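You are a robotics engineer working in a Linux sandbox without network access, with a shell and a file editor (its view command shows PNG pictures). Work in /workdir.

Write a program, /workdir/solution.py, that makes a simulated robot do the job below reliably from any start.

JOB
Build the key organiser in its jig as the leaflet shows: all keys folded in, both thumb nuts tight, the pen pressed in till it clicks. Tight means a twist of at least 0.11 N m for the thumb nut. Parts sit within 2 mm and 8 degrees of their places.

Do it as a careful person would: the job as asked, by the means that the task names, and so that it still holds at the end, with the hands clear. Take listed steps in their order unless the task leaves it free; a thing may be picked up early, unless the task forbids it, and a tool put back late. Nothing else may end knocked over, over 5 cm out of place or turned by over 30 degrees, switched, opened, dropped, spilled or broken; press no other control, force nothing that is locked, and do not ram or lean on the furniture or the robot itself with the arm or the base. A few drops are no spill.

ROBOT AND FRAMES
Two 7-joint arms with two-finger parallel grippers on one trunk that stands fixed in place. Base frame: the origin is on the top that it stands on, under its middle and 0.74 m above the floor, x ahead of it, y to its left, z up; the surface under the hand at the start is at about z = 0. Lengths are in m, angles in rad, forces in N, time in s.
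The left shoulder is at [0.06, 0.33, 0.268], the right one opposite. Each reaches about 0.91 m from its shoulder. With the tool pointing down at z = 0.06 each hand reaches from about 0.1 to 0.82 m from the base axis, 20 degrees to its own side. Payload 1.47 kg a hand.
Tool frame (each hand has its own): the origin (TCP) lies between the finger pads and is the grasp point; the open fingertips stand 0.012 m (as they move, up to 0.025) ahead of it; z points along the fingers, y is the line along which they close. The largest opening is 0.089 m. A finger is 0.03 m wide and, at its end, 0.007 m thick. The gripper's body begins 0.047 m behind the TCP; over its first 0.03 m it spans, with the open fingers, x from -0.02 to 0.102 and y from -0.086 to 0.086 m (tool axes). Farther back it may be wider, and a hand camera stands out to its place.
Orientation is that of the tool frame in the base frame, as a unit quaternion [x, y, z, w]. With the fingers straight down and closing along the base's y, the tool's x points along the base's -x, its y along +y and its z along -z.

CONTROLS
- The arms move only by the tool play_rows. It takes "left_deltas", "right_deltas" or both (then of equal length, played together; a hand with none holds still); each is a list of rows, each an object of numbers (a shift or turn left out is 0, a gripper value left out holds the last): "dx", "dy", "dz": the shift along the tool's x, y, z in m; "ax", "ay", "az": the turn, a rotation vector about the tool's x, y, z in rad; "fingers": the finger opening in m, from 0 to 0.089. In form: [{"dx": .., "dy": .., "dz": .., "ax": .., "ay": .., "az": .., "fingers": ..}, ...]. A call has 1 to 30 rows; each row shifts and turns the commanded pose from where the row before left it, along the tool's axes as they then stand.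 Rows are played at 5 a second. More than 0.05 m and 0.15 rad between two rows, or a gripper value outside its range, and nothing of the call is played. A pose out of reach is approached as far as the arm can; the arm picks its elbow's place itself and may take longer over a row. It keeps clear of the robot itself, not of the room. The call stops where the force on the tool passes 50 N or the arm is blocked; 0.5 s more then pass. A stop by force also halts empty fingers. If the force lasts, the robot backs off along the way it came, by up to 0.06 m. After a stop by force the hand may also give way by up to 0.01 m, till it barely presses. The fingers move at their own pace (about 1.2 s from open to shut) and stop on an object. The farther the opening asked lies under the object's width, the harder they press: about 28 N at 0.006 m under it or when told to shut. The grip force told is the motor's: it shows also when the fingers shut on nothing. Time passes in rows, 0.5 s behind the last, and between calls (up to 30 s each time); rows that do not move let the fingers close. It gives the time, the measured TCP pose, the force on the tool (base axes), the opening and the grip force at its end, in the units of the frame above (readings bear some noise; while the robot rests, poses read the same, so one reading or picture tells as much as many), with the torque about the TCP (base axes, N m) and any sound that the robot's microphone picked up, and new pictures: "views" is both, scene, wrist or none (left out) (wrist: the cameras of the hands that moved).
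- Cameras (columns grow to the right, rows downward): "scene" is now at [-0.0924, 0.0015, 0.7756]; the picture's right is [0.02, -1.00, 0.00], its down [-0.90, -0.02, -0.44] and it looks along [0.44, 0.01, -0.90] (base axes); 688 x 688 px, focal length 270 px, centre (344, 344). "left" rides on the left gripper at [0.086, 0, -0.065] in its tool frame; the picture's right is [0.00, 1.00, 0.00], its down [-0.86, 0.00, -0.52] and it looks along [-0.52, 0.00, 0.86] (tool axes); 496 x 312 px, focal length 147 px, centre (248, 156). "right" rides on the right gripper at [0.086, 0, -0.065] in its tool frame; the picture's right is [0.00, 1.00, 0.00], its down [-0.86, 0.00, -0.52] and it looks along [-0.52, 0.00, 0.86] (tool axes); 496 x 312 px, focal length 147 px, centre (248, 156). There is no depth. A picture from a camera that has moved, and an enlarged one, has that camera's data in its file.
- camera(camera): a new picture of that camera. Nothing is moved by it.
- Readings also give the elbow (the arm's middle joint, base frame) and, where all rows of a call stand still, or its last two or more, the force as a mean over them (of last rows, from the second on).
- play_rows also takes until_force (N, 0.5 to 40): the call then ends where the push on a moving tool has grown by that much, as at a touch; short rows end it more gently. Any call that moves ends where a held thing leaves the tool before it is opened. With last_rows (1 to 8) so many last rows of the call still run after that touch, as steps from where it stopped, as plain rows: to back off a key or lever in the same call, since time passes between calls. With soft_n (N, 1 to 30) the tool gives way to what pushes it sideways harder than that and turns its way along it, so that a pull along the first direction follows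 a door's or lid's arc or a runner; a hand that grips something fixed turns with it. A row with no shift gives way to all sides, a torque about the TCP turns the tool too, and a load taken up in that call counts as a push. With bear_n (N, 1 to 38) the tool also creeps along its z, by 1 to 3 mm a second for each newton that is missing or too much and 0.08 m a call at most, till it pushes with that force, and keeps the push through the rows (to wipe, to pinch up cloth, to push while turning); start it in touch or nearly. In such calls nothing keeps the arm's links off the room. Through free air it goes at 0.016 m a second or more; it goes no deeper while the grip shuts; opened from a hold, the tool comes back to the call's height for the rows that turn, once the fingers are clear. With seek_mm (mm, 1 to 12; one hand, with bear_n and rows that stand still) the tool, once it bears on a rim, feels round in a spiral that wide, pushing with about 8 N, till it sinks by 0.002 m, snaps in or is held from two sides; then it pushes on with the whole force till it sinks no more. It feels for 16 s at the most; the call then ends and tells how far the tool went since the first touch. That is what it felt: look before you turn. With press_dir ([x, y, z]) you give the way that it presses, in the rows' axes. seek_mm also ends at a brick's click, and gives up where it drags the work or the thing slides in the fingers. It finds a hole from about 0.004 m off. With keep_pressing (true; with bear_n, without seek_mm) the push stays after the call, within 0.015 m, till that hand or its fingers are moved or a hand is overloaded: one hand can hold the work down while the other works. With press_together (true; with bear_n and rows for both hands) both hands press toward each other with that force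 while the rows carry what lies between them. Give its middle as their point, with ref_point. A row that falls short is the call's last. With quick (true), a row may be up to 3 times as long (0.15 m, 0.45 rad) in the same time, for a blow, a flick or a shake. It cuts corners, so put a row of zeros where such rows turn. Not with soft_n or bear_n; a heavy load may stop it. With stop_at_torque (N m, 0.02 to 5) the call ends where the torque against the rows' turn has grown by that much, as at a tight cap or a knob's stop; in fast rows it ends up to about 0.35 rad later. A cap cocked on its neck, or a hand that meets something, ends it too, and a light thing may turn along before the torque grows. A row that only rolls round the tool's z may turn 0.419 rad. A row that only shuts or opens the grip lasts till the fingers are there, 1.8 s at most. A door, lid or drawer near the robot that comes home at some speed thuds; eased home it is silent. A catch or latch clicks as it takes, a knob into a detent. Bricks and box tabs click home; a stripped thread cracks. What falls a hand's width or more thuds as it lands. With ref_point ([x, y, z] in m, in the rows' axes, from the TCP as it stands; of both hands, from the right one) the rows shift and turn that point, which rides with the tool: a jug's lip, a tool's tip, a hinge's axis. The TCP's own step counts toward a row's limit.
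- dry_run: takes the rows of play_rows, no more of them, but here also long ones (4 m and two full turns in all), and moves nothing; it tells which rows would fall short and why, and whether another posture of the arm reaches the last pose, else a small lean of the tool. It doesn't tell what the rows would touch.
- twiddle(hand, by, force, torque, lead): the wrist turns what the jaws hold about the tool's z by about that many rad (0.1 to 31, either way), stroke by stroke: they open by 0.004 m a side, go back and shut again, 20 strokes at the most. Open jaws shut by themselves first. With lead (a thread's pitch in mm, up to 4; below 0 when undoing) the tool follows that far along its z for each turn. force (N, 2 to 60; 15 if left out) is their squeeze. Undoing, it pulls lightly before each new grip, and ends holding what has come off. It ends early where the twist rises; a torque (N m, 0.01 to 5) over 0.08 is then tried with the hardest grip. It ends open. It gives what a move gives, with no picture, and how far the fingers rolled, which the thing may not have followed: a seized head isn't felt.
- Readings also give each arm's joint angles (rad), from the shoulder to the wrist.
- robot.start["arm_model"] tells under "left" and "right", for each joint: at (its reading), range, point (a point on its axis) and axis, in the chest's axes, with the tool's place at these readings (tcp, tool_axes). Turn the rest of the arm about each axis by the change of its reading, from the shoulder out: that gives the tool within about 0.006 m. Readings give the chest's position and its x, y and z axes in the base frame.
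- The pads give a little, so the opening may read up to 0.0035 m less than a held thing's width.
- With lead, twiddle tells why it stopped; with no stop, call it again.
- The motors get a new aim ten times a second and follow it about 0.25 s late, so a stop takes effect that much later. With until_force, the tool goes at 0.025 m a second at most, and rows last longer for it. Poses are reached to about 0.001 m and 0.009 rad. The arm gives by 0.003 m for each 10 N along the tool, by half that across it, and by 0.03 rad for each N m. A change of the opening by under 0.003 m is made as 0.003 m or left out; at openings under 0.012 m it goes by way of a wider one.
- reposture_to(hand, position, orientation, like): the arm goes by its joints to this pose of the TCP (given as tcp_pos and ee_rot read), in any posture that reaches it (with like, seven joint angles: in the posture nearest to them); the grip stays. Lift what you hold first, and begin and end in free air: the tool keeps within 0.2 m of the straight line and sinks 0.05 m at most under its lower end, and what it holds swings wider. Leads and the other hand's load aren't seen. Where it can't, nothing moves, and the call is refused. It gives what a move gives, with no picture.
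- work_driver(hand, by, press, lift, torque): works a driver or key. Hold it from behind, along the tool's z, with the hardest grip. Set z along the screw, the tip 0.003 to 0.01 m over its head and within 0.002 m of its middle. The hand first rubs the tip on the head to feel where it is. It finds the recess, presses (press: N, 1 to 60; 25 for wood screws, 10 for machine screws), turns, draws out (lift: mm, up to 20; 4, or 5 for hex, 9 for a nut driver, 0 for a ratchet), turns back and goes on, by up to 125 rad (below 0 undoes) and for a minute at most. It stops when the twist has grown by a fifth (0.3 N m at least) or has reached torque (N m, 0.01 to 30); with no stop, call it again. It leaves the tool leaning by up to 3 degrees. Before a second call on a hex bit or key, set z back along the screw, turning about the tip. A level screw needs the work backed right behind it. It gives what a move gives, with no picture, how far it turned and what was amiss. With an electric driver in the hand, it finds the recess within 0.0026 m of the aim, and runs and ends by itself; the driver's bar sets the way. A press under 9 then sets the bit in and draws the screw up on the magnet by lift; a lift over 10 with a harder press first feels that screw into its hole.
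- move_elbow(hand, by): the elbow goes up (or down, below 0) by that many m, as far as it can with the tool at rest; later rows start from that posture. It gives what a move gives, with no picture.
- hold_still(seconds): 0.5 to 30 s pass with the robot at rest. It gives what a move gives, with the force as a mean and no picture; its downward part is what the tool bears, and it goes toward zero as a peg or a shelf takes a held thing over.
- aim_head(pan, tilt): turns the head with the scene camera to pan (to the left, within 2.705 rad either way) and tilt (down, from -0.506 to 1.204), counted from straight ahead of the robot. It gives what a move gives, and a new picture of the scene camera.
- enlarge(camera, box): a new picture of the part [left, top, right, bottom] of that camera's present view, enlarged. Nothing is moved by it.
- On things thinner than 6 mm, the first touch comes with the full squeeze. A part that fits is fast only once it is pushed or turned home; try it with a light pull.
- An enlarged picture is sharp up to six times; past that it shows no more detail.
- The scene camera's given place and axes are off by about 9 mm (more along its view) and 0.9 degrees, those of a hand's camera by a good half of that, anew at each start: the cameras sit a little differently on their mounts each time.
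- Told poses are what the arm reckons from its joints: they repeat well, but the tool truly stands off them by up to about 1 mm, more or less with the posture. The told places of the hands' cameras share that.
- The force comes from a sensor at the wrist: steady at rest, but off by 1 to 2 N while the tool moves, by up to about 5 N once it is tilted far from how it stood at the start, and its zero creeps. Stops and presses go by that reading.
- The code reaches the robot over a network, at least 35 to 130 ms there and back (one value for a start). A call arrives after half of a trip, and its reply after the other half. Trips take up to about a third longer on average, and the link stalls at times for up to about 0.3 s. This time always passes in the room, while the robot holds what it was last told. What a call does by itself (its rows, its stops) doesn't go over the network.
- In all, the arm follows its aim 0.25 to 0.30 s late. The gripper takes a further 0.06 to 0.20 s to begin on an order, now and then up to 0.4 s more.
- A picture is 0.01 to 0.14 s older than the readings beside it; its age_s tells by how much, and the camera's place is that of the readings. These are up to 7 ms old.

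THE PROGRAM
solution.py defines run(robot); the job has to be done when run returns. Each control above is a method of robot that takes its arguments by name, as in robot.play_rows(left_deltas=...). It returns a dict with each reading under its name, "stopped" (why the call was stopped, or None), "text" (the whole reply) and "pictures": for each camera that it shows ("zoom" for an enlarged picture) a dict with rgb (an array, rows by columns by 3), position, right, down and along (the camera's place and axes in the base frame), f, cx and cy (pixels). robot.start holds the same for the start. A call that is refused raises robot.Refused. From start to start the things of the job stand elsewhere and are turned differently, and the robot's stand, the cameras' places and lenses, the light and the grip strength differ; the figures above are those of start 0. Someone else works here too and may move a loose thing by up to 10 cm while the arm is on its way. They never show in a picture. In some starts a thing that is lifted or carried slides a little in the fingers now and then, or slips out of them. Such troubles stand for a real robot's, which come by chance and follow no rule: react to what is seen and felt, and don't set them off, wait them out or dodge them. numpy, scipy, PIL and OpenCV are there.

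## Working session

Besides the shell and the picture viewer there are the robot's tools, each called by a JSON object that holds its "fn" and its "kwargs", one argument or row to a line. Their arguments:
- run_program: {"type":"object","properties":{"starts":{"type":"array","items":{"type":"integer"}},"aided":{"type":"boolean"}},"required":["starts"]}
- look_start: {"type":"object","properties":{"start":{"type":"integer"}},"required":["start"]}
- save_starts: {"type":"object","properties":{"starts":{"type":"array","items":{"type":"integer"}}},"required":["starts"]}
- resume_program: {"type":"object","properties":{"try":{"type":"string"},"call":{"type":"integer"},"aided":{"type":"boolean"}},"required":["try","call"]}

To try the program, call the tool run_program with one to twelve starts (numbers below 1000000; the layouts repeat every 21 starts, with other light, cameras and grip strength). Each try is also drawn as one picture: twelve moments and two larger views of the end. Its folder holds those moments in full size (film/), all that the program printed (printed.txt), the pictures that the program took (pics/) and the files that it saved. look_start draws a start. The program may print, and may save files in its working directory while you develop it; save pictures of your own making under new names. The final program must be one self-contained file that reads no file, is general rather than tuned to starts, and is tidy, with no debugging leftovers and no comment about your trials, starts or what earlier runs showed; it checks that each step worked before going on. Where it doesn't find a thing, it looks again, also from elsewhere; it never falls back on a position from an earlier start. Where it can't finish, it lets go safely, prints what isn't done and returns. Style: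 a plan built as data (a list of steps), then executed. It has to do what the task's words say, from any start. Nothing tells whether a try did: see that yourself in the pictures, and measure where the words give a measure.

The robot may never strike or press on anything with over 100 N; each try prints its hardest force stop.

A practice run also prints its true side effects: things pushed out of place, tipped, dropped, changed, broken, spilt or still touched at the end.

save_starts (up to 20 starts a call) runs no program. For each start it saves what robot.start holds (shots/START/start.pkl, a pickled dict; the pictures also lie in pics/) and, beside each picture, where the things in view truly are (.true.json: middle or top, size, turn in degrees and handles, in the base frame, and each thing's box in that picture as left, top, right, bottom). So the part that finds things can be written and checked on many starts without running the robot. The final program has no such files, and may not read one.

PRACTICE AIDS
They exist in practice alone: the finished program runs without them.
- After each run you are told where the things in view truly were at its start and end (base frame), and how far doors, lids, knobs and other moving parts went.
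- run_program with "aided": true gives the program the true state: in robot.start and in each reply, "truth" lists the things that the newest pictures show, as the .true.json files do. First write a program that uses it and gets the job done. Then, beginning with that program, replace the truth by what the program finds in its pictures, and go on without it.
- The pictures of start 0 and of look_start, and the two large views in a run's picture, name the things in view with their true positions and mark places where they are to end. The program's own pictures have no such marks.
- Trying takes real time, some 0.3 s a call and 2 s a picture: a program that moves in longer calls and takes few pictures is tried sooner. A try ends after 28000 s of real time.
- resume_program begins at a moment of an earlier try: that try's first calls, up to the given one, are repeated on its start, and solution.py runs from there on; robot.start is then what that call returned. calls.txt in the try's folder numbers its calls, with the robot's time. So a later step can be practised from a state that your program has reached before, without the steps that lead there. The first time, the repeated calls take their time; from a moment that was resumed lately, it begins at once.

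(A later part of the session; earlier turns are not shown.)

```bash
cd /workdir; cat src/e_chain.py src/f_arm.py src/g_motion.py
```

```text
# ---------------------------------------------------------------- arm kinematics

COLUMN, MOVING, ARM, UPPER_ARM, WRIST_AND_HAND = slice(3), slice(3, None), slice(3, 11), slice(6), slice(8, None)


class Chain:
    """One arm's joints, with balls that stand for its links. Postures come in batches, seven angles each."""

    def __init__(self, model, chest):
        self.rest = np.array(model["at"])
        self.low, self.high = np.array(model["range"]).T
        self.points = apply(chest, model["point"])
        self.axes = unit(np.array(model["axis"]) @ chest[:3, :3].T)
        self.skews = np.cross(np.eye(3), self.axes[:, None])
        self.tcp = chest @ pose(model["tcp"], Rotation.from_matrix(np.transpose(model["tool_axes"])).as_matrix())
        self.shoulder = self.points[1]
        elbow, wrist, flange = self.points[[3, 5, 6]]
        balls = [(0, self.shoulder * (1, 1, 0.15), 0.065), (0, self.shoulder * (1, 1, 0.55), 0.06),
                 (0, self.shoulder, 0.06), *[(0, self.shoulder + side * self.axes[1], 0.06) for side in (-0.058, 0.058)],
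                 (1, (self.shoulder + self.points[2]) / 2, 0.06), (2, elbow, 0.08),
                 (3, (elbow + wrist) / 2, 0.06), (4, wrist, 0.055),
                 (5, flange - 0.09 * self.tcp[:3, 2], 0.05), (5, flange - 0.02 * self.tcp[:3, 2], 0.045)]
        balls += [(6, apply(self.tcp, place), radius) for place, radius in (
            ((0, 0, -0.1), 0.045), ((0.08, 0, -0.07), 0.035), ((0, 0.045, -0.045), 0.03),
            ((0, -0.045, -0.045), 0.03), ((0, 0, 0), 0.028))]
        self.owners, self.centres, self.radii = (np.array(column) for column in zip(*balls))

    def links(self, joints):
        """How each link is displaced from where it stood at the start."""
        angles = (joints - self.rest)[..., None, None]
        moves = np.tile(np.eye(4), angles.shape[:-2] + (1, 1))
        moves[..., :3, :3] += np.sin(angles) * self.skews + (1 - np.cos(angles)) * (self.skews @ self.skews)
        moves[..., :3, 3] = self.points - (moves[..., :3, :3] @ self.points[..., None])[..., 0]
        for k in range(1, 7):
            moves[..., k, :, :] = moves[..., k - 1, :, :] @ moves[..., k, :, :]
        return moves

    def tool(self, joints):
        return self.links(joints)[..., 6, :, :] @ self.tcp

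    def balls(self, joints):
        moves = self.links(joints)[..., self.owners, :, :]
        return (moves[..., :3, :3] @ self.centres[..., None])[..., 0] + moves[..., :3, 3]

    def seeds(self, goals, twist):
        """Elbow-up postures near the goals, with the third joint at twist."""
        joints = np.tile((0, -0.3, twist, 2.1, 0, 1.3, 0.0), (len(goals), 1))
        have, want = self.tool(joints[0])[:3, 3] - self.shoulder, goals[:, :3, 3] - self.shoulder
        joints[:, 0] = (np.arctan2(want[:, 1], want[:, 0]) - math.atan2(have[1], have[0])) * self.axes[0, 2]
        rest = self.tool(joints)[:, :3, :3].transpose(0, 2, 1) @ goals[:, :3, :3]
        roll = np.arctan2(rest[:, 1, 0] - rest[:, 0, 1], rest[:, 0, 0] + rest[:, 1, 1])
        joints[:, 6] = roll * np.sign(self.axes[6] @ self.tcp[:3, 2])
        return joints

    def solve(self, goals, joints, rounds=14):
        """Postures that reach the goals from these seeds with the third joint held, and which of them do."""
        joints = np.array(joints, float)
        for _ in range(rounds):
            moves = self.links(joints)
            tool = moves[:, 6] @ self.tcp
            axes = (moves[..., :3, :3] @ self.axes[..., None])[..., 0]
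            points = (moves[..., :3, :3] @ self.points[..., None])[..., 0] + moves[..., :3, 3]
            slopes = np.concatenate([np.cross(axes, tool[:, None, :3, 3] - points), 0.2 * axes], 2)
            slopes[:, 2] = 0
            miss = np.c_[goals[:, :3, 3] - tool[:, :3, 3],
                         0.1 * np.cross(tool[:, :3, :3], goals[:, :3, :3], axis=1).sum(2)]
            normal = slopes @ slopes.transpose(0, 2, 1) + 1e-5 * np.eye(7)
            step = np.linalg.solve(normal, slopes @ miss[..., None])[..., 0]
            joints += step / np.maximum(np.abs(step).max(1, keepdims=True) / 0.4, 1)
        joints[:, 6] = (joints[:, 6] + math.pi) % (2 * math.pi) - math.pi
        return joints, (np.linalg.norm(miss, axis=1) < 1 * MM) & (self.margins(joints).min(1) > 0.03)

    def margins(self, joints):
        return np.minimum(joints - self.low, self.high - joints)

    def own_room(self, balls):
        """The least room between the wrist or hand and the arm's own foot and upper arm."""
        gaps = np.linalg.norm(balls[..., UPPER_ARM, None, :] - balls[..., None, WRIST_AND_HAND, :], axis=-1)
        return (gaps - self.radii[UPPER_ARM, None] - self.radii[WRIST_AND_HAND]).min((-1, -2))

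    def room(self, balls, others, which=MOVING):
        """The least room between this arm's moving links and some of the other arm's balls."""
        gaps = np.linalg.norm(balls[..., MOVING, None, :] - others[which], axis=-1)
        return (gaps - self.radii[MOVING, None] - self.radii[which]).min((-1, -2))


# ---------------------------------------------------------------- the robot's arms and their cameras

class Trouble(Exception):
    """Something did not go as planned; the step may be tried again."""


class Blocked(Trouble):
    """An arm met something on a long move."""


class Dropped(Exception):
    """A part has left the fingers; its frame is where that was noticed."""

    def __init__(self, thing):
        super().__init__(f"the {thing.kind.name} slipped out of the fingers")
        self.thing = thing


def quaternion(frame):
    return Rotation.from_matrix(frame[:3, :3]).as_quat().tolist()


def camera_of(picture):
    axes = np.c_[picture["right"], picture["down"], picture["along"]]
    return pose(picture["position"], Rotation.from_matrix(axes).as_matrix())


class Arm:
    """One arm: its newest readings, the pose that it was last told, and its camera."""

    def __init__(self, robot, name, arms):
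        self.robot, self.name, self.arms = robot, name, arms
        start = robot.start
        chest = pose(start["chest position"], np.transpose(start["chest axes"]))
        self.chain = Chain(start["arm_model"][name], chest)
        self.foot = pose(self.chain.shoulder * (1, 1, 0))
        self.read(start)
        self.aim = self.tool
        picture = start["pictures"][name]
        self.mount = self.told_mount = inverse(self.tool) @ camera_of(picture)
        self.lens = picture["f"], (picture["cx"], picture["cy"])
        self.size = np.array(picture["rgb"].shape[1::-1])
        self.held = None

    @property
    def other(self):
        return next(arm for arm in self.arms if arm is not self)

    def read(self, reply):
        def reading(what):
            return np.array(reply[f"{self.name}_{what}"])
        self.tool = pose(reading("tcp_pos"), Rotation.from_quat(reading("ee_rot")).as_matrix())
        self.joints, self.gap = reading("joint angles"), float(reading("finger_gap"))
        self.force, self.torque = reading("ft_force"), reading("ft_torque")

    def call(self, control, **arguments):
        try:
            reply = getattr(self.robot, control)(**arguments)
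        except self.robot.Refused as refusal:
            raise Trouble(f"{control} was refused: {refusal}") from None
        for arm in self.arms:
            arm.read(reply)
        if reply["stopped"] or control == "twiddle":
            self.aim = self.tool
        for arm in self.arms:
            if arm.held:
                arm.held.frame = arm.tool @ arm.held.grip
                if arm.gap < 0.3 * arm.held.hold.width:
                    thing, arm.held = arm.held, None
                    raise Dropped(thing)
        return reply

    def rows(self, goals, stride=0.03, swing=0.12):
        """Rows that lead the commanded pose along straight lines through the goals."""
        rows, at = [], self.aim
        for goal in goals:
            shift, spin = goal[:3, 3] - at[:3, 3], rotvec(at[:3, :3].T @ goal[:3, :3])
            count = max(1, math.ceil(np.linalg.norm(shift) / stride), math.ceil(np.linalg.norm(spin) / swing))
            for k in range(count):
                local = (at[:3, :3] @ turn(spin, k / count)).T @ shift
                rows.append(dict(zip(("dx", "dy", "dz", "ax", "ay", "az"), (np.r_[local, spin] / count).tolist())))
            at = goal
        return rows

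    def play(self, rows, **options):
        return self.call("play_rows", **{f"{self.name}_deltas": rows}, **options)

    def move(self, *goals, gap=None, stride=0.03, **options):
        """Moves along straight lines; tells why the move was stopped, if it was."""
        rows = self.rows(goals, stride)
        if gap is not None:
            rows[0]["fingers"] = float(gap)
        self.aim = goals[-1]
        for first in range(0, len(rows), 30):
            stopped = self.play(rows[first:first + 30], **options)["stopped"]
            if stopped:
                return stopped
        return None

    def reach(self, *goals, **options):
        """Moves through free air and makes sure that the last goal is reached."""
        stopped = self.move(*goals, **options)
        if stopped or apart(self.tool, goals[-1])[0] > 4 * MM:
            raise Trouble(f"the {self.name} hand did not get to its goal: {stopped}")

    def feel(self, goal, force):
        """Moves slowly to goal or till something is touched, and tells if that happened."""
        return bool(self.move(goal, stride=3 * MM, until_force=force))

    def bear(self, force, gap=None, **options):
        """Presses straight down with this force, setting the fingers meanwhile if a gap is given."""
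        rows = [{}, {}] + ([] if gap is None else [{"fingers": float(gap)}])
        reply = self.play(rows, bear_n=force, press_dir=(-self.tool[2, :3]).tolist(), **options)
        self.aim = self.tool
        return reply

    def can_move(self, *goals):
        rows = self.rows(goals, stride=0.2, swing=0.6)
        return "short" not in self.robot.dry_run(**{f"{self.name}_deltas": rows})["text"]

    def grip(self, gap):
        self.play([{"fingers": float(gap)}])

    def let_go(self, gap):
        thing, self.held = self.held, None
        self.grip(gap)
        return thing

    def swing_to(self, goal, joints):
        """Moves by the joints; where something is in the way, goes back."""
        for frame, like in ((goal, joints), (self.tool, self.joints)):
            self.aim = self.tool
            stopped = self.call("reposture_to", hand=self.name, position=frame[:3, 3].tolist(),
                                orientation=quaternion(frame), like=like.tolist())["stopped"]
            if not stopped and frame is goal:
                self.aim = goal
                return
        self.aim = self.tool
        raise Blocked(f"the {self.name} arm was stopped on its way")

    def screens(self, tool, gap):
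        return [(shape, tool) for shape in (fingers(gap), linkage(gap), PALM)]

    def sight(self, tool, gap=None):
        """What the camera would take in from this pose of the tool, as a view without a picture."""
        return View(np.empty((*self.size[::-1], 0)), tool @ self.mount, *self.lens,
                    self.screens(tool, self.gap if gap is None else gap))

    def snap(self, points, zoom=None):
        """An enlarged picture of the points: a single one, or as many joined as that zoom needs."""
        pixels = self.sight(self.tool).project(points)[0].clip(0, self.size)
        low, high = pixels.min(0) - 3, pixels.max(0) + 3
        units = self.size // math.gcd(*self.size.tolist())
        wanted = ((high - low) / self.size).max() if zoom is None else 1 / zoom
        tile = units * math.ceil(np.clip(wanted, 1 / 6, 1) * self.size[0] / units[0])
        counts = np.clip(np.ceil((high - low) / tile - 0.15), 1, self.size // tile).astype(int)
        corner = np.clip(np.round((low + high - counts * tile) / 2), 0, self.size - counts * tile).astype(int)
        tiles = [[self.robot.enlarge(camera=self.name, box=np.r_[first, first + tile].tolist())["pictures"]["zoom"]
                  for first in corner + tile * [(column, row) for column in range(counts[0])]]
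                 for row in range(counts[1])]
        first = tiles[0][0]
        tool = pose(self.tool[:3, 3], camera_of(first)[:3, :3] @ self.told_mount[:3, :3].T)
        view = View(np.vstack([np.hstack([picture["rgb"] for picture in row]) for row in tiles]), tool @ self.mount,
                    first["f"], (first["cx"], first["cy"]), self.screens(tool, self.gap))
        view.tool = tool
        return view

    def remount(self, change, views):
        """Corrects the camera's place on the tool, also in views that it has taken."""
        self.mount = change @ self.mount
        for view in views:
            view.camera = view.tool @ self.mount


# ---------------------------------------------------------------- choosing postures and ways

TRAVEL_FLOOR = 65 * MM
SHELF_EDGE, SHELF_HEIGHT = 0.35, 0.655
TWISTS = (0.0, 0.6, -0.6, 1.1, -1.1)
HAND_POINTS = np.vstack([oblong(44, 2 * half, x=0) @ np.eye(2, 3) + (0, 0, z)
                         for half, z in ((30, 25), (55, 15), (87, -40))] + [BULK.points / MM]) * MM


def down_at(position, yaw):
    """The tool pointing down; at a yaw of zero its camera is on the robot's side."""
    return level(position, yaw) @ FINGERS_DOWN


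def hoisted(tool, thing=None):
    """The tool raised, if need be, till the hand and what it holds are above the travel floor."""
    points = HAND_POINTS if thing is None else np.vstack([HAND_POINTS, apply(thing.grip, thing.shape.points)])
    return shifted(tool, Z * max(TRAVEL_FLOOR + 2 * MM - apply(tool, points)[:, 2].min(), 0))


def shortfall(room, wanted):
    return np.maximum(wanted - room, 0) / wanted


class Mover:
    """Plans and makes the arms' long moves, clear of the leaflet, the shelves, the room's sides and each other."""

    def __init__(self, arms):
        self.arms = arms
        self.standing, self.failures = [], []
        self.sides = [-0.45, 0.45]

    def rooms(self, arm, joints, beside=False):
        """For each posture, the room above the travel floor, to what stands tall, to the robot and to the sides.

        Of the other arm only the foot counts, unless this one is to work beside it."""
        tools, balls, radii = arm.chain.tool(joints), arm.chain.balls(joints), arm.chain.radii
        points = HAND_POINTS
        if arm.held:
            points = np.vstack([points, apply(arm.held.grip, arm.held.shape.points[::3])])
        points = points @ tools[..., :3, :3].swapaxes(-1, -2) + tools[..., None, :3, 3]
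        tall = (np.maximum(SHELF_EDGE - balls[..., 0], SHELF_HEIGHT - balls[..., 2]) - radii).min(-1)
        for thing in self.standing:
            back = inverse(thing.frame)
            tall = np.minimum(tall, thing.shape.distance(apply(back, points)).min(-1))
            tall = np.minimum(tall, (thing.shape.distance(apply(back, balls)) - radii)[..., ARM].min(-1))
        others = arm.other.chain.balls(arm.other.joints)
        fixed = arm.chain.room(balls, others, slice(None)) - 15 * MM if beside else arm.chain.room(balls, others, COLUMN)
        wide = np.minimum(balls[..., 1] - self.sides[0], self.sides[1] - balls[..., 1]) - radii
        return np.stack([points[..., 2].min(-1) - TRAVEL_FLOOR, tall - 20 * MM,
                         np.minimum(arm.chain.own_room(balls), fixed), wide[..., MOVING].min(-1)], -1)

    def postures(self, arm, goals):
        """For chains of goals (n by steps by 4 by 4), the best postures along each, and their costs."""
        count, steps = goals.shape[:2]
        chain = arm.chain
        goals = np.tile(goals, (len(TWISTS), 1, 1, 1))
        joints = np.vstack([chain.seeds(goals[:count, 0], twist) for twist in TWISTS])
        cost, found = 0.4 * np.abs(joints[:, 2]), []
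        for step in range(steps):
            joints, reached = chain.solve(goals[:, step], joints, 8 if step else 14)
            _, tall, own, wide = self.rooms(arm, joints).T
            strain = (shortfall(chain.margins(joints), np.array([0.3, 0.3, 0.3, 0.15, 0.3, 0.3, 0.7])) ** 2).sum(1)
            strain += shortfall(joints[:, 5], 0.3) + 2 * shortfall(own, 40 * MM) ** 2 + 30 * np.maximum(-wide, 0)
            cost += strain / steps + np.where(reached & (own > 0) & (tall > -16 * MM) & (wide > -50 * MM), 0, np.inf)
            if found:
                cost[np.abs(joints - found[-1]).max(1) > 1.2] = np.inf
            found.append(joints)
        cost = (cost + 0.03 * np.abs(found[0] - arm.joints).max(1)).reshape(-1, count)
        best = cost.argmin(0) * count + np.arange(count)
        return np.stack(found, 1)[best], cost.min(0)

    def way(self, arm, end, beside=False):
        """Postures to pass on the way to end, the last being end itself, and samples of the whole way."""
        chain, begin = arm.chain, arm.joints
        floor = np.minimum(self.rooms(arm, np.array([begin, end]), beside).min(0), 0) - 4 * MM
        middles = np.array([begin + share * (end - begin) for share in (0.5, 0.15, 0.85)])
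        detours = sorted(itertools.product((0, -0.07, -0.14, 0.07), (0, 0.05, 0.11, 0.2, -0.06, -0.13)), key=np.linalg.norm)
        ways = [[end]]
        for ahead, up in detours[1:]:
            vias, reached = chain.solve(np.array([shifted(tool, (ahead, 0, up)) for tool in chain.tool(middles)]), middles)
            ways += [[via, end] for via in vias[reached]] + [[vias[1], vias[2], end]] * int(reached[1:].all())
        for leeway in (0, 12 * MM):
            for stops in ways:
                samples = np.vstack([np.linspace(a, b, 16) for a, b in zip([begin] + stops, stops)])
                if (self.rooms(arm, samples, beside) >= floor - leeway).all():
                    return stops, samples
        raise Trouble(f"no clear way for the {arm.name} arm")

    def make_way(self, arm, passing):
        """Parks the other arm where it leaves room for these postures of this one."""
        other, swept = arm.other, arm.chain.balls(passing)
        if arm.chain.room(swept, other.chain.balls(other.joints)).min() > 45 * MM:
            return
        shoulder = other.chain.shoulder
        bearings = np.sign(shoulder[1]) * np.array([-15, 0, 20, 45, 70]) * DEG
        spots = np.array([[down_at((shoulder[0] + reach * math.cos(bearing), shoulder[1] + reach * math.sin(bearing), z),
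                                   bearing + yaw)]
                          for bearing in bearings for reach, z in ((0.3, 0.3), (0.22, 0.33), (0.4, 0.25))
                          for yaw in (math.pi, 2, -2)])
        joints, costs = self.postures(other, spots)
        rooms = np.array([arm.chain.room(swept, balls).min() for balls in other.chain.balls(joints[:, 0])])
        costs += 5 * shortfall(rooms, 0.12) + np.where(rooms > 10 * MM, 0, np.inf)
        for best in np.argsort(costs)[:min(6, np.isfinite(costs).sum())]:
            try:
                stops, _ = self.way(other, joints[best, 0], beside=True)
            except Trouble:
                continue
            return self.follow(other, stops, spots[best, 0])
        raise Trouble(f"the {other.name} arm cannot make way")

    def follow(self, arm, stops, goal):
        for joints in stops[:-1]:
            arm.swing_to(arm.chain.tool(joints), joints)
        arm.swing_to(goal, stops[-1])

    def rise(self, arm):
        """Takes the hand straight up to the travel floor, and away from an arm's foot if that is near."""
        goal = hoisted(arm.aim, arm.held)
        if goal[2, 3] > arm.aim[2, 3] + 4 * MM:
            arm.move(goal)
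        for each in self.arms:
            away = (goal[:3, 3] - each.foot[:3, 3]) * (1, 1, 0)
            if np.linalg.norm(away) < 0.15:
                arm.move(shifted(goal, 0.18 * unit(away) - away))

    def travel(self, arm, goal, postures, beside=False):
        """Takes the tool to goal in the first of the postures; the others are those that it will need there."""
        self.rise(arm)
        self.rise(arm.other)
        stops, samples = self.way(arm, postures[0], beside)
        if not beside:
            self.make_way(arm, np.vstack([samples, postures]))
        self.follow(arm, stops, goal)

    def go_to_best(self, options, costs=0.0, arms=None):
        """Travels to the first goal of the cheapest chain of goals that an arm can follow: the arm and its index."""
        options, choices, arms = np.array(options), [], arms or self.arms
        for arm, extra in zip(arms, np.broadcast_to(costs, (len(arms), len(options)))):
            joints, strains = self.postures(arm, options)
            for failed, goal in self.failures:
                strains += 3 * (failed is arm) * (np.abs(options[:, -1] - goal).max((1, 2)) < 0.03)
            choices += [(cost, index, arm, joints[index]) for index, cost in enumerate(strains + extra) if cost < np.inf]
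        trouble = Trouble("the place is out of reach")
        for _, index, arm, joints in sorted(choices, key=lambda choice: choice[0])[:6]:
            try:
                self.travel(arm, options[index, 0], joints)
                if len(joints) == 1 or arm.can_move(*options[index, 1:]):
                    return arm, index
            except Trouble as newest:
                trouble = newest
            self.failures.append((arm, options[index, -1]))
        raise trouble
```

```bash
cd /workdir; cat src/h_scene.py src/i_holds.py
```

```text
# ---------------------------------------------------------------- what stands where

POSSIBLE, LIKELY, CONFIRMED = 1.35, 1.85, 1.7
FIELD = 0.17
BRASS_SET = (A_POST_SCALE, A_BRASS_KEY, A_LINER, A_RING)
STEEL_SET = (A_STEEL_KEY, A_PEN_SCALE, A_NUT, A_PEN)
BASE_IN_JIG = slid(z=13.4 * MM)


def span(a, b):
    return np.linalg.norm(np.subtract(a[:2], b[:2]))


def box_round(shape, frame, margin):
    low, high = shape.points.min(0) - margin, shape.points.max(0) + margin
    return apply(frame, list(itertools.product(*zip(low, high))))


class Scene:
    """Finds the fixtures and the parts with the hands' cameras and keeps track of them."""

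    def __init__(self, arms, mover, kinds):
        self.arms, self.mover = arms, mover
        self.wanted = Counter(kinds)
        self.jig = self.base = None
        self.boards, self.loose, self.built, self.ghosts = [], [], [], []
        self.homes, self.hints = {}, {}

    def solids(self, but=None):
        """Everything on the table that is known, as shapes with their frames."""
        things = [self.jig] + self.boards + self.built + [each for each in self.loose if each.merit > 1.6]
        return [(thing.shape, thing.frame) for thing in things if thing is not but] + [(FOOT, arm.foot) for arm in self.arms]

    def screens(self, but=None):
        """The parts that may hide another one."""
        held = [arm.held for arm in self.arms if arm.held]
        things = self.built + held + [each for each in self.loose if each.merit > LIKELY]
        return [(thing.shape, thing.frame) for thing in things if thing is not but]

    def unsink(self, thing):
        """Raises a thing whose fitted pose reaches a little into the table, a board or the jig."""
        slabs = [(BOARD, board.frame) for board in self.boards] + [(JIG, self.jig.frame)]
        lifts = np.arange(0, 3.5, 0.2)[:, None, None] * MM * Z
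        points = apply(thing.frame, thing.shape.skin) + lifts
        rooms = [points[..., 2]] + [shape.distance(apply(inverse(frame), points)) for shape, frame in slabs]
        for room in (np.min(rooms, axis=0), rooms[0]):
            free = np.flatnonzero(room.min(1) > -0.2 * MM)
            if len(free):
                thing.frame = shifted(thing.frame, lifts[free[0], 0])
                return

    def survey(self):
        """Finds the fixtures, measures both cameras' mounts and takes stock of the parts."""
        self.find_fixtures()
        views = []
        for arm, board in zip(self.arms, self.boards):
            views.append(self.views_of(board.centre, [arm]))
            self.calibrate(arm, board, views[-1])
        liners = [max([thing.merit for thing in spot(A_LINER, pair, board.centre, FIELD)], default=0)
                  for board, pair in zip(self.boards, views)]
        for index, (board, pair) in enumerate(zip(self.boards, views)):
            brass = index == np.argmax(liners)
            board.shape, kinds = (BRASS_BOARD, BRASS_SET) if brass else (STEEL_BOARD, STEEL_SET)
            self.homes.update(dict.fromkeys(kinds, board))
            self.take_stock(board.centre, kinds, pair)

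    def overviews(self, x, y, yaw):
        """A wide picture from high up by either hand, the left one at y and the right one opposite."""
        for arm in sorted(self.arms, key=lambda each: -abs(each.tool[1, 3])):
            side = np.sign(arm.chain.shoulder[1])
            self.mover.go_to_best([[down_at((x, side * y, 0.32), side * yaw)]], arms=[arm])
        return [arm.snap(np.array([(ahead, across, 0) for ahead in (-0.2, 3) for across in (-3, 3)]), 2)
                for arm in self.arms]

    def find_fixtures(self):
        for attempt, station in enumerate(((0.33, 0.2, 0), (0.29, 0.3, 0.3), (0.3, 0.17, -0.3))):
            views = self.overviews(*station)
            if attempt == 0:
                for arm, view in zip(self.arms, views):
                    self.calibrate_roughly(arm, view)
            leaflets = [thing for y in (-0.2, 0.15) for thing in spot_fixtures(A_LEAFLET, views, np.r_[0.55, y, 0], 0.25)]
            self.mover.standing = [thing for thing in sorted(leaflets, key=lambda each: -each.merit)[:1] if thing.merit > 0.55]
            self.boards, jigs = [], []
            for found, kind, least, most in ((self.boards, A_BOARD, 0.7, 2), (jigs, A_JIG, 0.7, 1)):
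                for thing in spot_fixtures(kind, views, np.r_[0.32, -0.05, 0], 0.5):
                    clear = all(span(thing.centre, each.centre) > 0.13 for each in self.boards + self.mover.standing)
                    if clear and thing.merit > least and len(found) < most:
                        found.append(thing)
            if jigs and len(self.boards) == 2 and self.mover.standing:
                break
        if not jigs or len(self.boards) < 2:
            raise Trouble("the jig and the two parts boards were not found")
        self.jig = jigs[0]
        self.boards.sort(key=lambda board: -board.centre[1])
        self.mover.sides = [self.boards[1].centre[1] - 0.34, self.boards[0].centre[1] + 0.34]

    def calibrate_roughly(self, arm, overview):
        """Places the camera by how it sees the fingers."""
        shape = fingers(arm.gap)
        view = arm.snap(apply(arm.tool, shape.edges[:, :3]))
        view.screens, slack = [], np.array([7 * MM] * 3 + [0.3 * DEG] * 3)
        seen = search(shape, black, [view.tool], [view], slack)
        seen = refine(shape, seen, [view], (4, 3, 2, 1.2, 0.8, 0.6), prior=view.tool, slack=slack)
        arm.remount(inverse(seen) @ view.tool, [view, overview])
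        arm.finger_view = view, shape

    def calibrate(self, arm, board, views):
        """Places the camera so that it sees the fingers where they are and the board alike from two sides."""
        board.frame = max([board] + spot_fixtures(A_BOARD, views, board.centre, 0.08), key=lambda each: each.merit
                          + (each is not board)).frame
        close, shape = arm.finger_view
        for _ in range(2):
            sightings = [(close, shape, refine(shape, close.tool, [close], (1.5, 0.8, 0.6)), True)]
            for view in views:
                frame = search(BOARD, grey, [board.frame], [view], np.array([4 * MM] * 3 + [DEG] * 3), (3, 1.8, 1.2), 120)
                frame = refine(BOARD, frame, [view], (1.5, 0.8, 0.6))
                if support(BOARD, frame, [view])[0] > 0.6 and span(frame[:3, 3], board.frame[:3, 3]) < 10 * MM:
                    sightings.append((view, BOARD, frame, False))
            arm.remount(calibration(sightings), views + [close])
        frame = refine(BOARD, board.frame, views, (3, 1.5, 0.8, 0.6), slack=FLAT)
        board.frame = on_table(frame) @ spun(Z, math.pi * (frame[0, 1] < 0))

    def views_of(self, centre, arms=None):
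        """Pictures of the field round centre from two sides."""
        yaws, views = np.arange(12) * 30 * DEG, []
        goals = [[down_at(np.r_[centre[:2], 0.235] - 0.01 * turn(Z, yaw)[:, 0], yaw)] for yaw in yaws]
        costs = behind = 9.0 * (centre[0] - 0.11 * np.cos(yaws) > 0.5)
        for _ in range(2):
            arm, index = self.mover.go_to_best(goals, costs, arms)
            likeness_of_yaw = np.cos(yaws - yaws[index])
            costs = behind + 9 * (likeness_of_yaw > 0.1) + 0.5 * likeness_of_yaw
            views.append(arm.snap(np.c_[circle(FIELD) + centre[:2], np.zeros(24)], 3))
        return views

    def take_stock(self, centre, kinds, views):
        """Renews what is known of the things of these kinds in the field round centre."""
        kinds = [kind for kind in kinds if self.wanted[kind]]
        kept = [thing for thing in self.loose if thing.kind not in kinds or span(thing.centre, centre) > FIELD]
        built = [(thing.shape, thing.frame) for thing in self.built]
        found = [thing for kind in kinds for thing in spot(kind, views, centre, FIELD, built) if thing.merit > POSSIBLE]
        self.loose = []
        for thing in sorted(kept + found, key=lambda each: -each.merit - 0.3 * (each in kept)):
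            rivals = [each for each in self.loose + self.built
                      if thing.merit < LIKELY or each.shape is thing.shape or each.kind.paint is thing.kind.paint]
            rivals += [each for each in self.ghosts if each.kind is thing.kind and thing.merit < LIKELY]
            if (sum(each.kind is thing.kind for each in self.loose) < self.wanted[thing.kind]
                    and all(thing.overlaps(each) < 0.6 for each in rivals)):
                self.unsink(thing)
                self.loose.append(thing)

    def places_to_look(self, first):
        """Some places, then the whole table in the order of its distance from the first of them."""
        ys = np.arange(self.mover.sides[0] + 0.2, self.mover.sides[1] - 0.1, 0.2)
        return first + sorted((np.array([x, y, 0]) for x in (0.2, 0.38) for y in ys), key=lambda at: span(at, first[0]))

    def find(self, kind):
        """A loose thing of this kind; where none is known well, the hands look for one."""
        home = self.homes[kind]
        first = [self.hints.pop(kind)] if kind in self.hints else []
        least = np.inf if first else LIKELY
        for place in self.places_to_look(first + [home.centre]):
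            things = [thing for thing in self.loose if thing.kind is kind and thing.merit > least]
            if things:
                return max(things, key=lambda thing: min(thing.merit, 2) + 10 * thing.centre[2] - span(thing.centre, self.jig.centre))
            least = POSSIBLE
            kinds = [each for each in self.homes if self.homes[each] is home] if span(place, home.centre) < 0.12 else [kind]
            try:
                self.take_stock(place, kinds, self.views_of(place))
            except Trouble as trouble:
                print(f"could not look round {place[:2].round(2)}: {trouble}")
        raise Trouble(f"no {kind.name} is to be seen")

    def lose(self, thing):
        """Notes that a thing is no longer where it was, so that it is sought round there."""
        self.loose = [each for each in self.loose if each is not thing]
        self.hints[thing.kind] = thing.centre

    def confirm(self, arm, thing):
        """Renews a loose thing's pose from a close picture."""
        view, others = arm.snap(box_round(thing.shape, thing.frame, 7 * MM), 5), self.screens(thing)
        seen = recognise(thing.kind, thing.frame, [view], 1.5 * NEARLY, others)
        if seen.merit < CONFIRMED:
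            self.ghosts.append(thing)
            self.lose(thing)
            raise Trouble(f"the {thing.kind.name} is not where it was seen")
        pixels, depths = view.project([seen.centre, thing.centre])
        if np.linalg.norm(pixels[0] - pixels[1]) * depths[0] / view.focal < 3 * MM:
            views = [view] + showing(thing.shape, seen.frame, thing.views[-2:])
            sight = unit(seen.centre - view.camera[:3, 3])
            frame = shifted(seen.frame, sight * (sight @ (thing.centre - seen.centre)))
            frame = refine(thing.shape, frame, views, (2, 1.2, 0.8, 0.6), others)
            frame = thing.kind.tidy(rested(thing.kind, frame, views, others))
            if likeness(thing.kind, frame, [view], others) > seen.merit - 0.1:
                seen.frame, seen.views = frame, views
        thing.frame, thing.views, thing.merit = seen.frame, seen.views, seen.merit
        self.unsink(thing)

    def sight_jig(self, view):
        """Renews the poses of the jig, the posts and all that is built from a close picture, if it shows them."""
        others = self.screens()
        frame = search(JIG, grey, [self.jig.frame], [view], np.array([6 * MM, 6 * MM, MM, 0, 0, 3 * DEG]), (3, 1.8, 1, 0.6))
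        frame = refine(JIG, frame, [view], (3, 2, 1.2, 0.8, 0.6), others, on_table(frame), FLAT)
        if support(JIG, frame, [view], others)[0] < 0.4:
            return False
        self.put_jig(frame)
        if self.built:
            slack = np.array([0.6 * MM, 0.6 * MM, 0.2 * MM, 0.1 * DEG, 0.1 * DEG, 0.6 * DEG])
            self.put_base(refine(POSTS, self.base, [view], (4, 2.5, 1.5, 0.8, 0.6), self.screens(self.built[0]), slack=slack))
        return True

    def is_seated(self, thing, view):
        """Whether the picture shows a built part where it belongs."""
        others, slack = self.screens(thing), np.array([0.7 * MM, 0.7 * MM, 3 * MM, 4 * DEG, 4 * DEG, 10 * DEG])
        starts = [thing.frame, search(thing.shape, thing.kind.paint, [thing.frame], [view], slack)]
        frames = [refine(thing.shape, start, [view], (2.5, 1.5, 0.8, 0.6), others, thing.frame, slack) for start in starts]
        merits = [support(thing.shape, frame, [view], others)[0] for frame in frames]
        best = int(merits[1] > merits[0] + 0.05)
        offset = offset_of(thing.kind.tidy(frames[best]), thing.kind.tidy(thing.frame))
        self.last = merits[best], offset, likeness(thing.kind, frames[best], [view], others)
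        return (merits[best] > 0.4 and np.linalg.norm(offset[:2]) < 2 * MM and offset[2] < 3 * MM
                and tilt_of(frames[best]) < 7 * DEG and (thing.kind.round or abs(offset[5]) < 5 * DEG))

    def put_jig(self, frame):
        self.jig.frame = frame
        self.put_base(frame @ BASE_IN_JIG)

    def put_base(self, frame):
        self.base = frame
        for thing in self.built:
            thing.frame = frame @ thing.seat

    def find_jig(self):
        """Looks for a jig that is no longer where it was."""
        for place in self.places_to_look([self.jig.centre]):
            try:
                jigs = spot_fixtures(A_JIG, self.views_of(place), place, FIELD)
            except Trouble:
                continue
            if jigs and jigs[0].merit > 0.8:
                frame = max((jigs[0].frame @ spin for spin in A_JIG.turns), key=lambda each: each[:3, 0] @ self.jig.frame[:3, 0])
                return self.put_jig(frame)
        raise Trouble("the jig is not to be seen")


# ---------------------------------------------------------------- ways to hold the parts

Hold = namedtuple("Hold", "tool width opening face cost fits")
MOST_LEAN, LAYING_LEAN = 52 * DEG, 38 * DEG
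LEAST_BITE, SPARE = 1.3 * MM, 13 * MM
ACROSS, ALONG, ROUND = attitudes([0, 180]), attitudes([90, 270]), attitudes(range(0, 360, 30))
OVERTURNED = attitudes([0, 180], (180, 0))
LEANS, ANY_LEAN = (0, 15, -15, 26, -26, 36, -36), range(-180, 180, 10)
SLIDES = (0, 4, -4, 7, -7, 9, -9, 11, -11, 13, -13)


@lru_cache(maxsize=None)
def hand(width, opening):
    """The room that the hand takes while its fingers close from opening to width."""
    shape = Shape()
    for side in (1, -1):
        for half, inner, outer, end, radius in ((16, 0.5, 6.9, 0, 3.6), (8, 6.9, 13.9, -6.4, 7.9)):
            outline = [*oblong(2 * half, 90, radius, y=end - 45, steps=3)[:8], (half, end - 45), (-half, end - 45)]
            shape.solid([(x, side * (gap / MM / 2 + y), fingertip(gap) / MM + z)
                         for gap in (width, opening) for y in (inner, outer) for x, z in outline])
    return shape.join(linkage(opening), np.eye(4)).join(BULK, np.eye(4))


def bite(hold):
    """How far within the pads' edges the held face reaches."""
    x, _, z = apply(inverse(hold.tool), hold.face).T
    run = np.array([x[-2] - x[0], z[-2] - z[0]])
    slant = np.abs(unit(run)).sum() if np.linalg.norm(run) > 3 * MM else 1
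    return slant * np.minimum(15 * MM - np.abs(x), fingertip(hold.width) - 1.5 * MM - z).max()


def holds(width, at, patch, ways, depth, leans=LEANS, slides=SLIDES, cost=0.0, floor=None):
    """Holds on two faces that lie width apart, all in mm and degrees.

    The faces' patch is so long and high round the point at. Each way turns the tool about that point, a lean turns
    it about the line of closing, a slide shifts it sideways, and the fingertips pass the point by depth at most.
    Holds with a floor, a height that the fingers end above, are those in which the thing can go to its place."""
    tip, result = fingertip(width * MM), []
    face = np.array([(u, 0, v) for u in np.linspace(-0.5, 0.5, 41) for v in (-0.5, 0.5)]) * np.insert(patch, 1, 0) * MM
    ends = np.array([(x, 0, z) for x, z in oblong(32, 20, 3.6, y=tip / MM - 10)]) * MM
    for way, lean, slide in itertools.product(ways, leans, slides):
        frame = pose(np.array(at) * MM, way)
        tool = frame @ FINGERS_DOWN @ spun(Y, lean * DEG) @ slid(slide * MM, 0, depth * MM - tip)
        price = cost + abs(slide) / 25
        if floor is not None:
            tool = shifted(tool, Z * max(floor * MM - apply(tool, ends)[:, 2].min(), 0))
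            price += abs(lean) / 35
        result.append(Hold(tool, width * MM, width * MM + SPARE, apply(frame, face), price, floor is not None))
    return [hold for hold in result if bite(hold) > LEAST_BITE]


def plate_holds(height, depth, ways=ACROSS, **options):
    return [hold for x in (0, 14, -14, 28, -28)
            for hold in holds(26, (x, 0, height), (12, 2), ways, depth, slides=(0, 10, -10), cost=abs(x) / 60, **options)]


def key_holds(ways, **options):
    return (holds(22, (0, 0, 1.1), (6, 2.2), ways, 5.5, **options)
            + holds(7.8, (28, 0, 1.1), (12, 2.2), ways, 4, cost=1.2, **options))


KEY_HOLDS = (key_holds(ACROSS, floor=-4.4) + key_holds(OVERTURNED)
             + holds(54.8, (16.4, -1, 1.1), (1, 2.2), ALONG, 5.5, slides=SLIDES[:7], cost=1.5, floor=-4.4))
HOLDS = {
    A_POST_SCALE: (plate_holds(5, 3, floor=2) + plate_holds(1, 5, OVERTURNED)
                   + [hold for x in (POST_AT, -POST_AT)
                      for hold in holds(5, (x, 0, 24), (2, 4), ROUND, 10, slides=(0,), cost=1.6, floor=8)
                      + holds(5, (x, 0, 22), (2, 4), ALONG, 10, ANY_LEAN, (0, 8, -8), cost=1.6)]),
    A_BRASS_KEY: KEY_HOLDS,
    A_STEEL_KEY: KEY_HOLDS,
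    A_LINER: plate_holds(1, 5.5, floor=-4.5),
    A_RING: holds(18, (0, 0, 1.5), (1, 3), ROUND, 5, floor=-3.5),
    A_PEN_SCALE: plate_holds(7, 7, floor=0) + plate_holds(1, 7, OVERTURNED),
    A_NUT: (holds(19.6, (0, 0, 3), (1, 2), ROUND, 6, (0,), (0,), floor=-3)
            + holds(19.6, (0, 0, 2), (1, 2), ROUND, 5, ANY_LEAN, (0, 5, -5, 9, -9))
            + holds(12, (0, 0, 0), (6, 6), attitudes(range(0, 360, 90)) @ turn(Y, 90 * DEG) @ turn(Z, 90 * DEG), 4,
                    slides=(0,), cost=2)),
    A_PEN: (holds(6, (0, 0, 8), (10, 2), ACROSS, 5.5, slides=(0, 8, -8), floor=2.5)
            + holds(62, (0, 0, 0), (0, 0), ALONG, 6, ANY_LEAN)),
}


def clearances(shape, tools, solids):
    """The least room between the shape, at each of these poses, and the solids or the table."""
    tools, middle = np.array(tools), np.mean(tools, axis=0)[:3, 3]
    own = shape.points @ tools[:, :3, :3].transpose(0, 2, 1) + tools[:, None, :3, 3]
    room = own[..., 2].min(1)
    for solid, frame in solids:
        points = apply(frame, solid.skin)
        points = points[np.linalg.norm(points - middle, axis=1) < 0.11]
        if len(points):
            local = ((points - tools[:, None, :3, 3]) @ tools[:, :3, :3]).astype(np.float32)
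            room = np.min([room, shape.distance(local).min(1), solid.distance(apply(inverse(frame), own)).min(1)], axis=0)
    return room


def laid(shape, tool, width):
    """The shape's pose on the table, as near upright as a hand at this pose on it can set it down.

    Also how far it is then still to fall because the fingers touch first."""
    frame = np.eye(4)
    excess = math.acos(np.clip(-tool[2, 2], -1, 1)) - LAYING_LEAN
    if excess > 0:
        frame = spun(unit(np.cross(tool[:3, 2], -Z) + 1e-6 * tool[:3, 1]), excess)
    own = apply(frame, shape.points)[:, 2].min()
    tips = apply(frame @ tool, hand(width, width).points)[:, 2].min()
    return shifted(frame, -Z * min(own, tips)), max(own - tips, 0)


def cleared(frame, candidates, solids, spare, wanted=0.0):
    """Those of the holds that keep a bite when drawn up out of the solids, so drawn up, with the room round them."""
    result = []
    for width in sorted({hold.width for hold in candidates}):
        group, shape = [hold for hold in candidates if hold.width == width], hand(width, width + spare)
        for _ in range(5):
            if not group:
                break
            rooms = clearances(shape, [frame @ hold.tool for hold in group], solids) - wanted
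            free = [(hold._replace(opening=width + spare), room) for hold, room in zip(group, rooms) if room > -0.05 * MM]
            if free:
                above = clearances(shape, [shifted(frame @ hold.tool, 3 * MM * Z) for hold, _ in free], solids)
                result += [(hold, room, side_room) for (hold, room), side_room in zip(free, above)]
            group = [hold._replace(tool=shifted(hold.tool, -room * frame[2, :3]))
                     for hold, room in zip(group, rooms) if room <= -0.05 * MM]
            group = [hold for hold in group if bite(hold) > LEAST_BITE]
    return result


def hold_cost(hold):
    return hold.cost + 3 * MM / bite(hold) - 0.5


def second_holds(kind, first):
    """The holds in which the other hand can take over a thing from the first hold, the best first."""
    frame = slid(z=1)
    giver = [(hand(first.width, first.width + SPARE), frame @ first.tool)]
    takes = [hold for hold in HOLDS[kind] if hold.fits and hold.tool[:3, 2] @ first.tool[:3, 2] < 0.4]
    return sorted((hold for hold, _, _ in cleared(frame, takes, giver, SPARE, 3.5 * MM) if bite(hold) > 2.4 * MM), key=hold_cost)


FIT, PASS, LAY = "fit", "pass", "lay"
Option = namedtuple("Option", "cost use hold tool on_floor")


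def options_for(thing, solids):
    """The holds that can be taken on a thing where it lies, the best of each direction, and what to do after each."""
    options, best = [], {}
    usable = [hold for hold in HOLDS[thing.kind] if (thing.frame @ hold.tool)[2, 2] < -math.cos(MOST_LEAN)]
    for fits, spare, extra in ((True, SPARE, 0), (True, SPARE / 2, 1), (False, SPARE, 0), (False, SPARE / 2, 1)):
        if sum(option.cost < (2.5 if option.use == FIT else 1.2) for option in options) < 4:
            for hold, room, side_room in cleared(thing.frame, [each for each in usable if each.fits == fits], solids, spare):
                tool = thing.frame @ hold.tool
                cost = (hold_cost(hold) + extra + 2 * shortfall(side_room, 2.4 * MM)
                        + (math.acos(min(-tool[2, 2], 1)) / (50 * DEG)) ** 2)
                options.append(Option(cost, FIT if fits else LAY, hold, tool, room < 0.8 * MM))
    for option in sorted(options, key=lambda each: each.cost):
        best.setdefault((option.use, option.hold.width, tuple(option.hold.tool[:3, :3].round(2).ravel() + 0)), option)
    return sorted((planned(thing, option) for option in best.values()), key=lambda each: each.cost)


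def planned(thing, option):
    """Prices what has to follow a hold in which the thing cannot go to its place."""
    if option.use == FIT:
        return option
    if thing.kind is not A_NUT:
        for hold in second_holds(thing.kind, option.hold)[:1]:
            return option._replace(use=PASS, cost=option.cost + hold_cost(hold) + 2)
    frame, fall = laid(thing.shape, option.hold.tool, option.hold.width)
    return option._replace(cost=option.cost + 4 + (tilt_of(frame) / (25 * DEG)) ** 2 / (1 + tilt_of(frame)) + fall / (3 * MM))


def meeting_poses(first, second, side):
    """Poses in the air for a thing on which two tools lie so, with the second one toward that side of the robot."""
    across = unit(first[:3, 2] - second[:3, 2])
    facing = Rotation.align_vectors([side * Y], [across])[0].as_matrix()
    return [pose((x, 0, 0.2), turn(Z, yaw * DEG) @ turn(Y, spin * DEG) @ facing)
            for x in (0.24, 0.32) for yaw in (0, 25, -25) for spin in range(0, 360, 30)]
```

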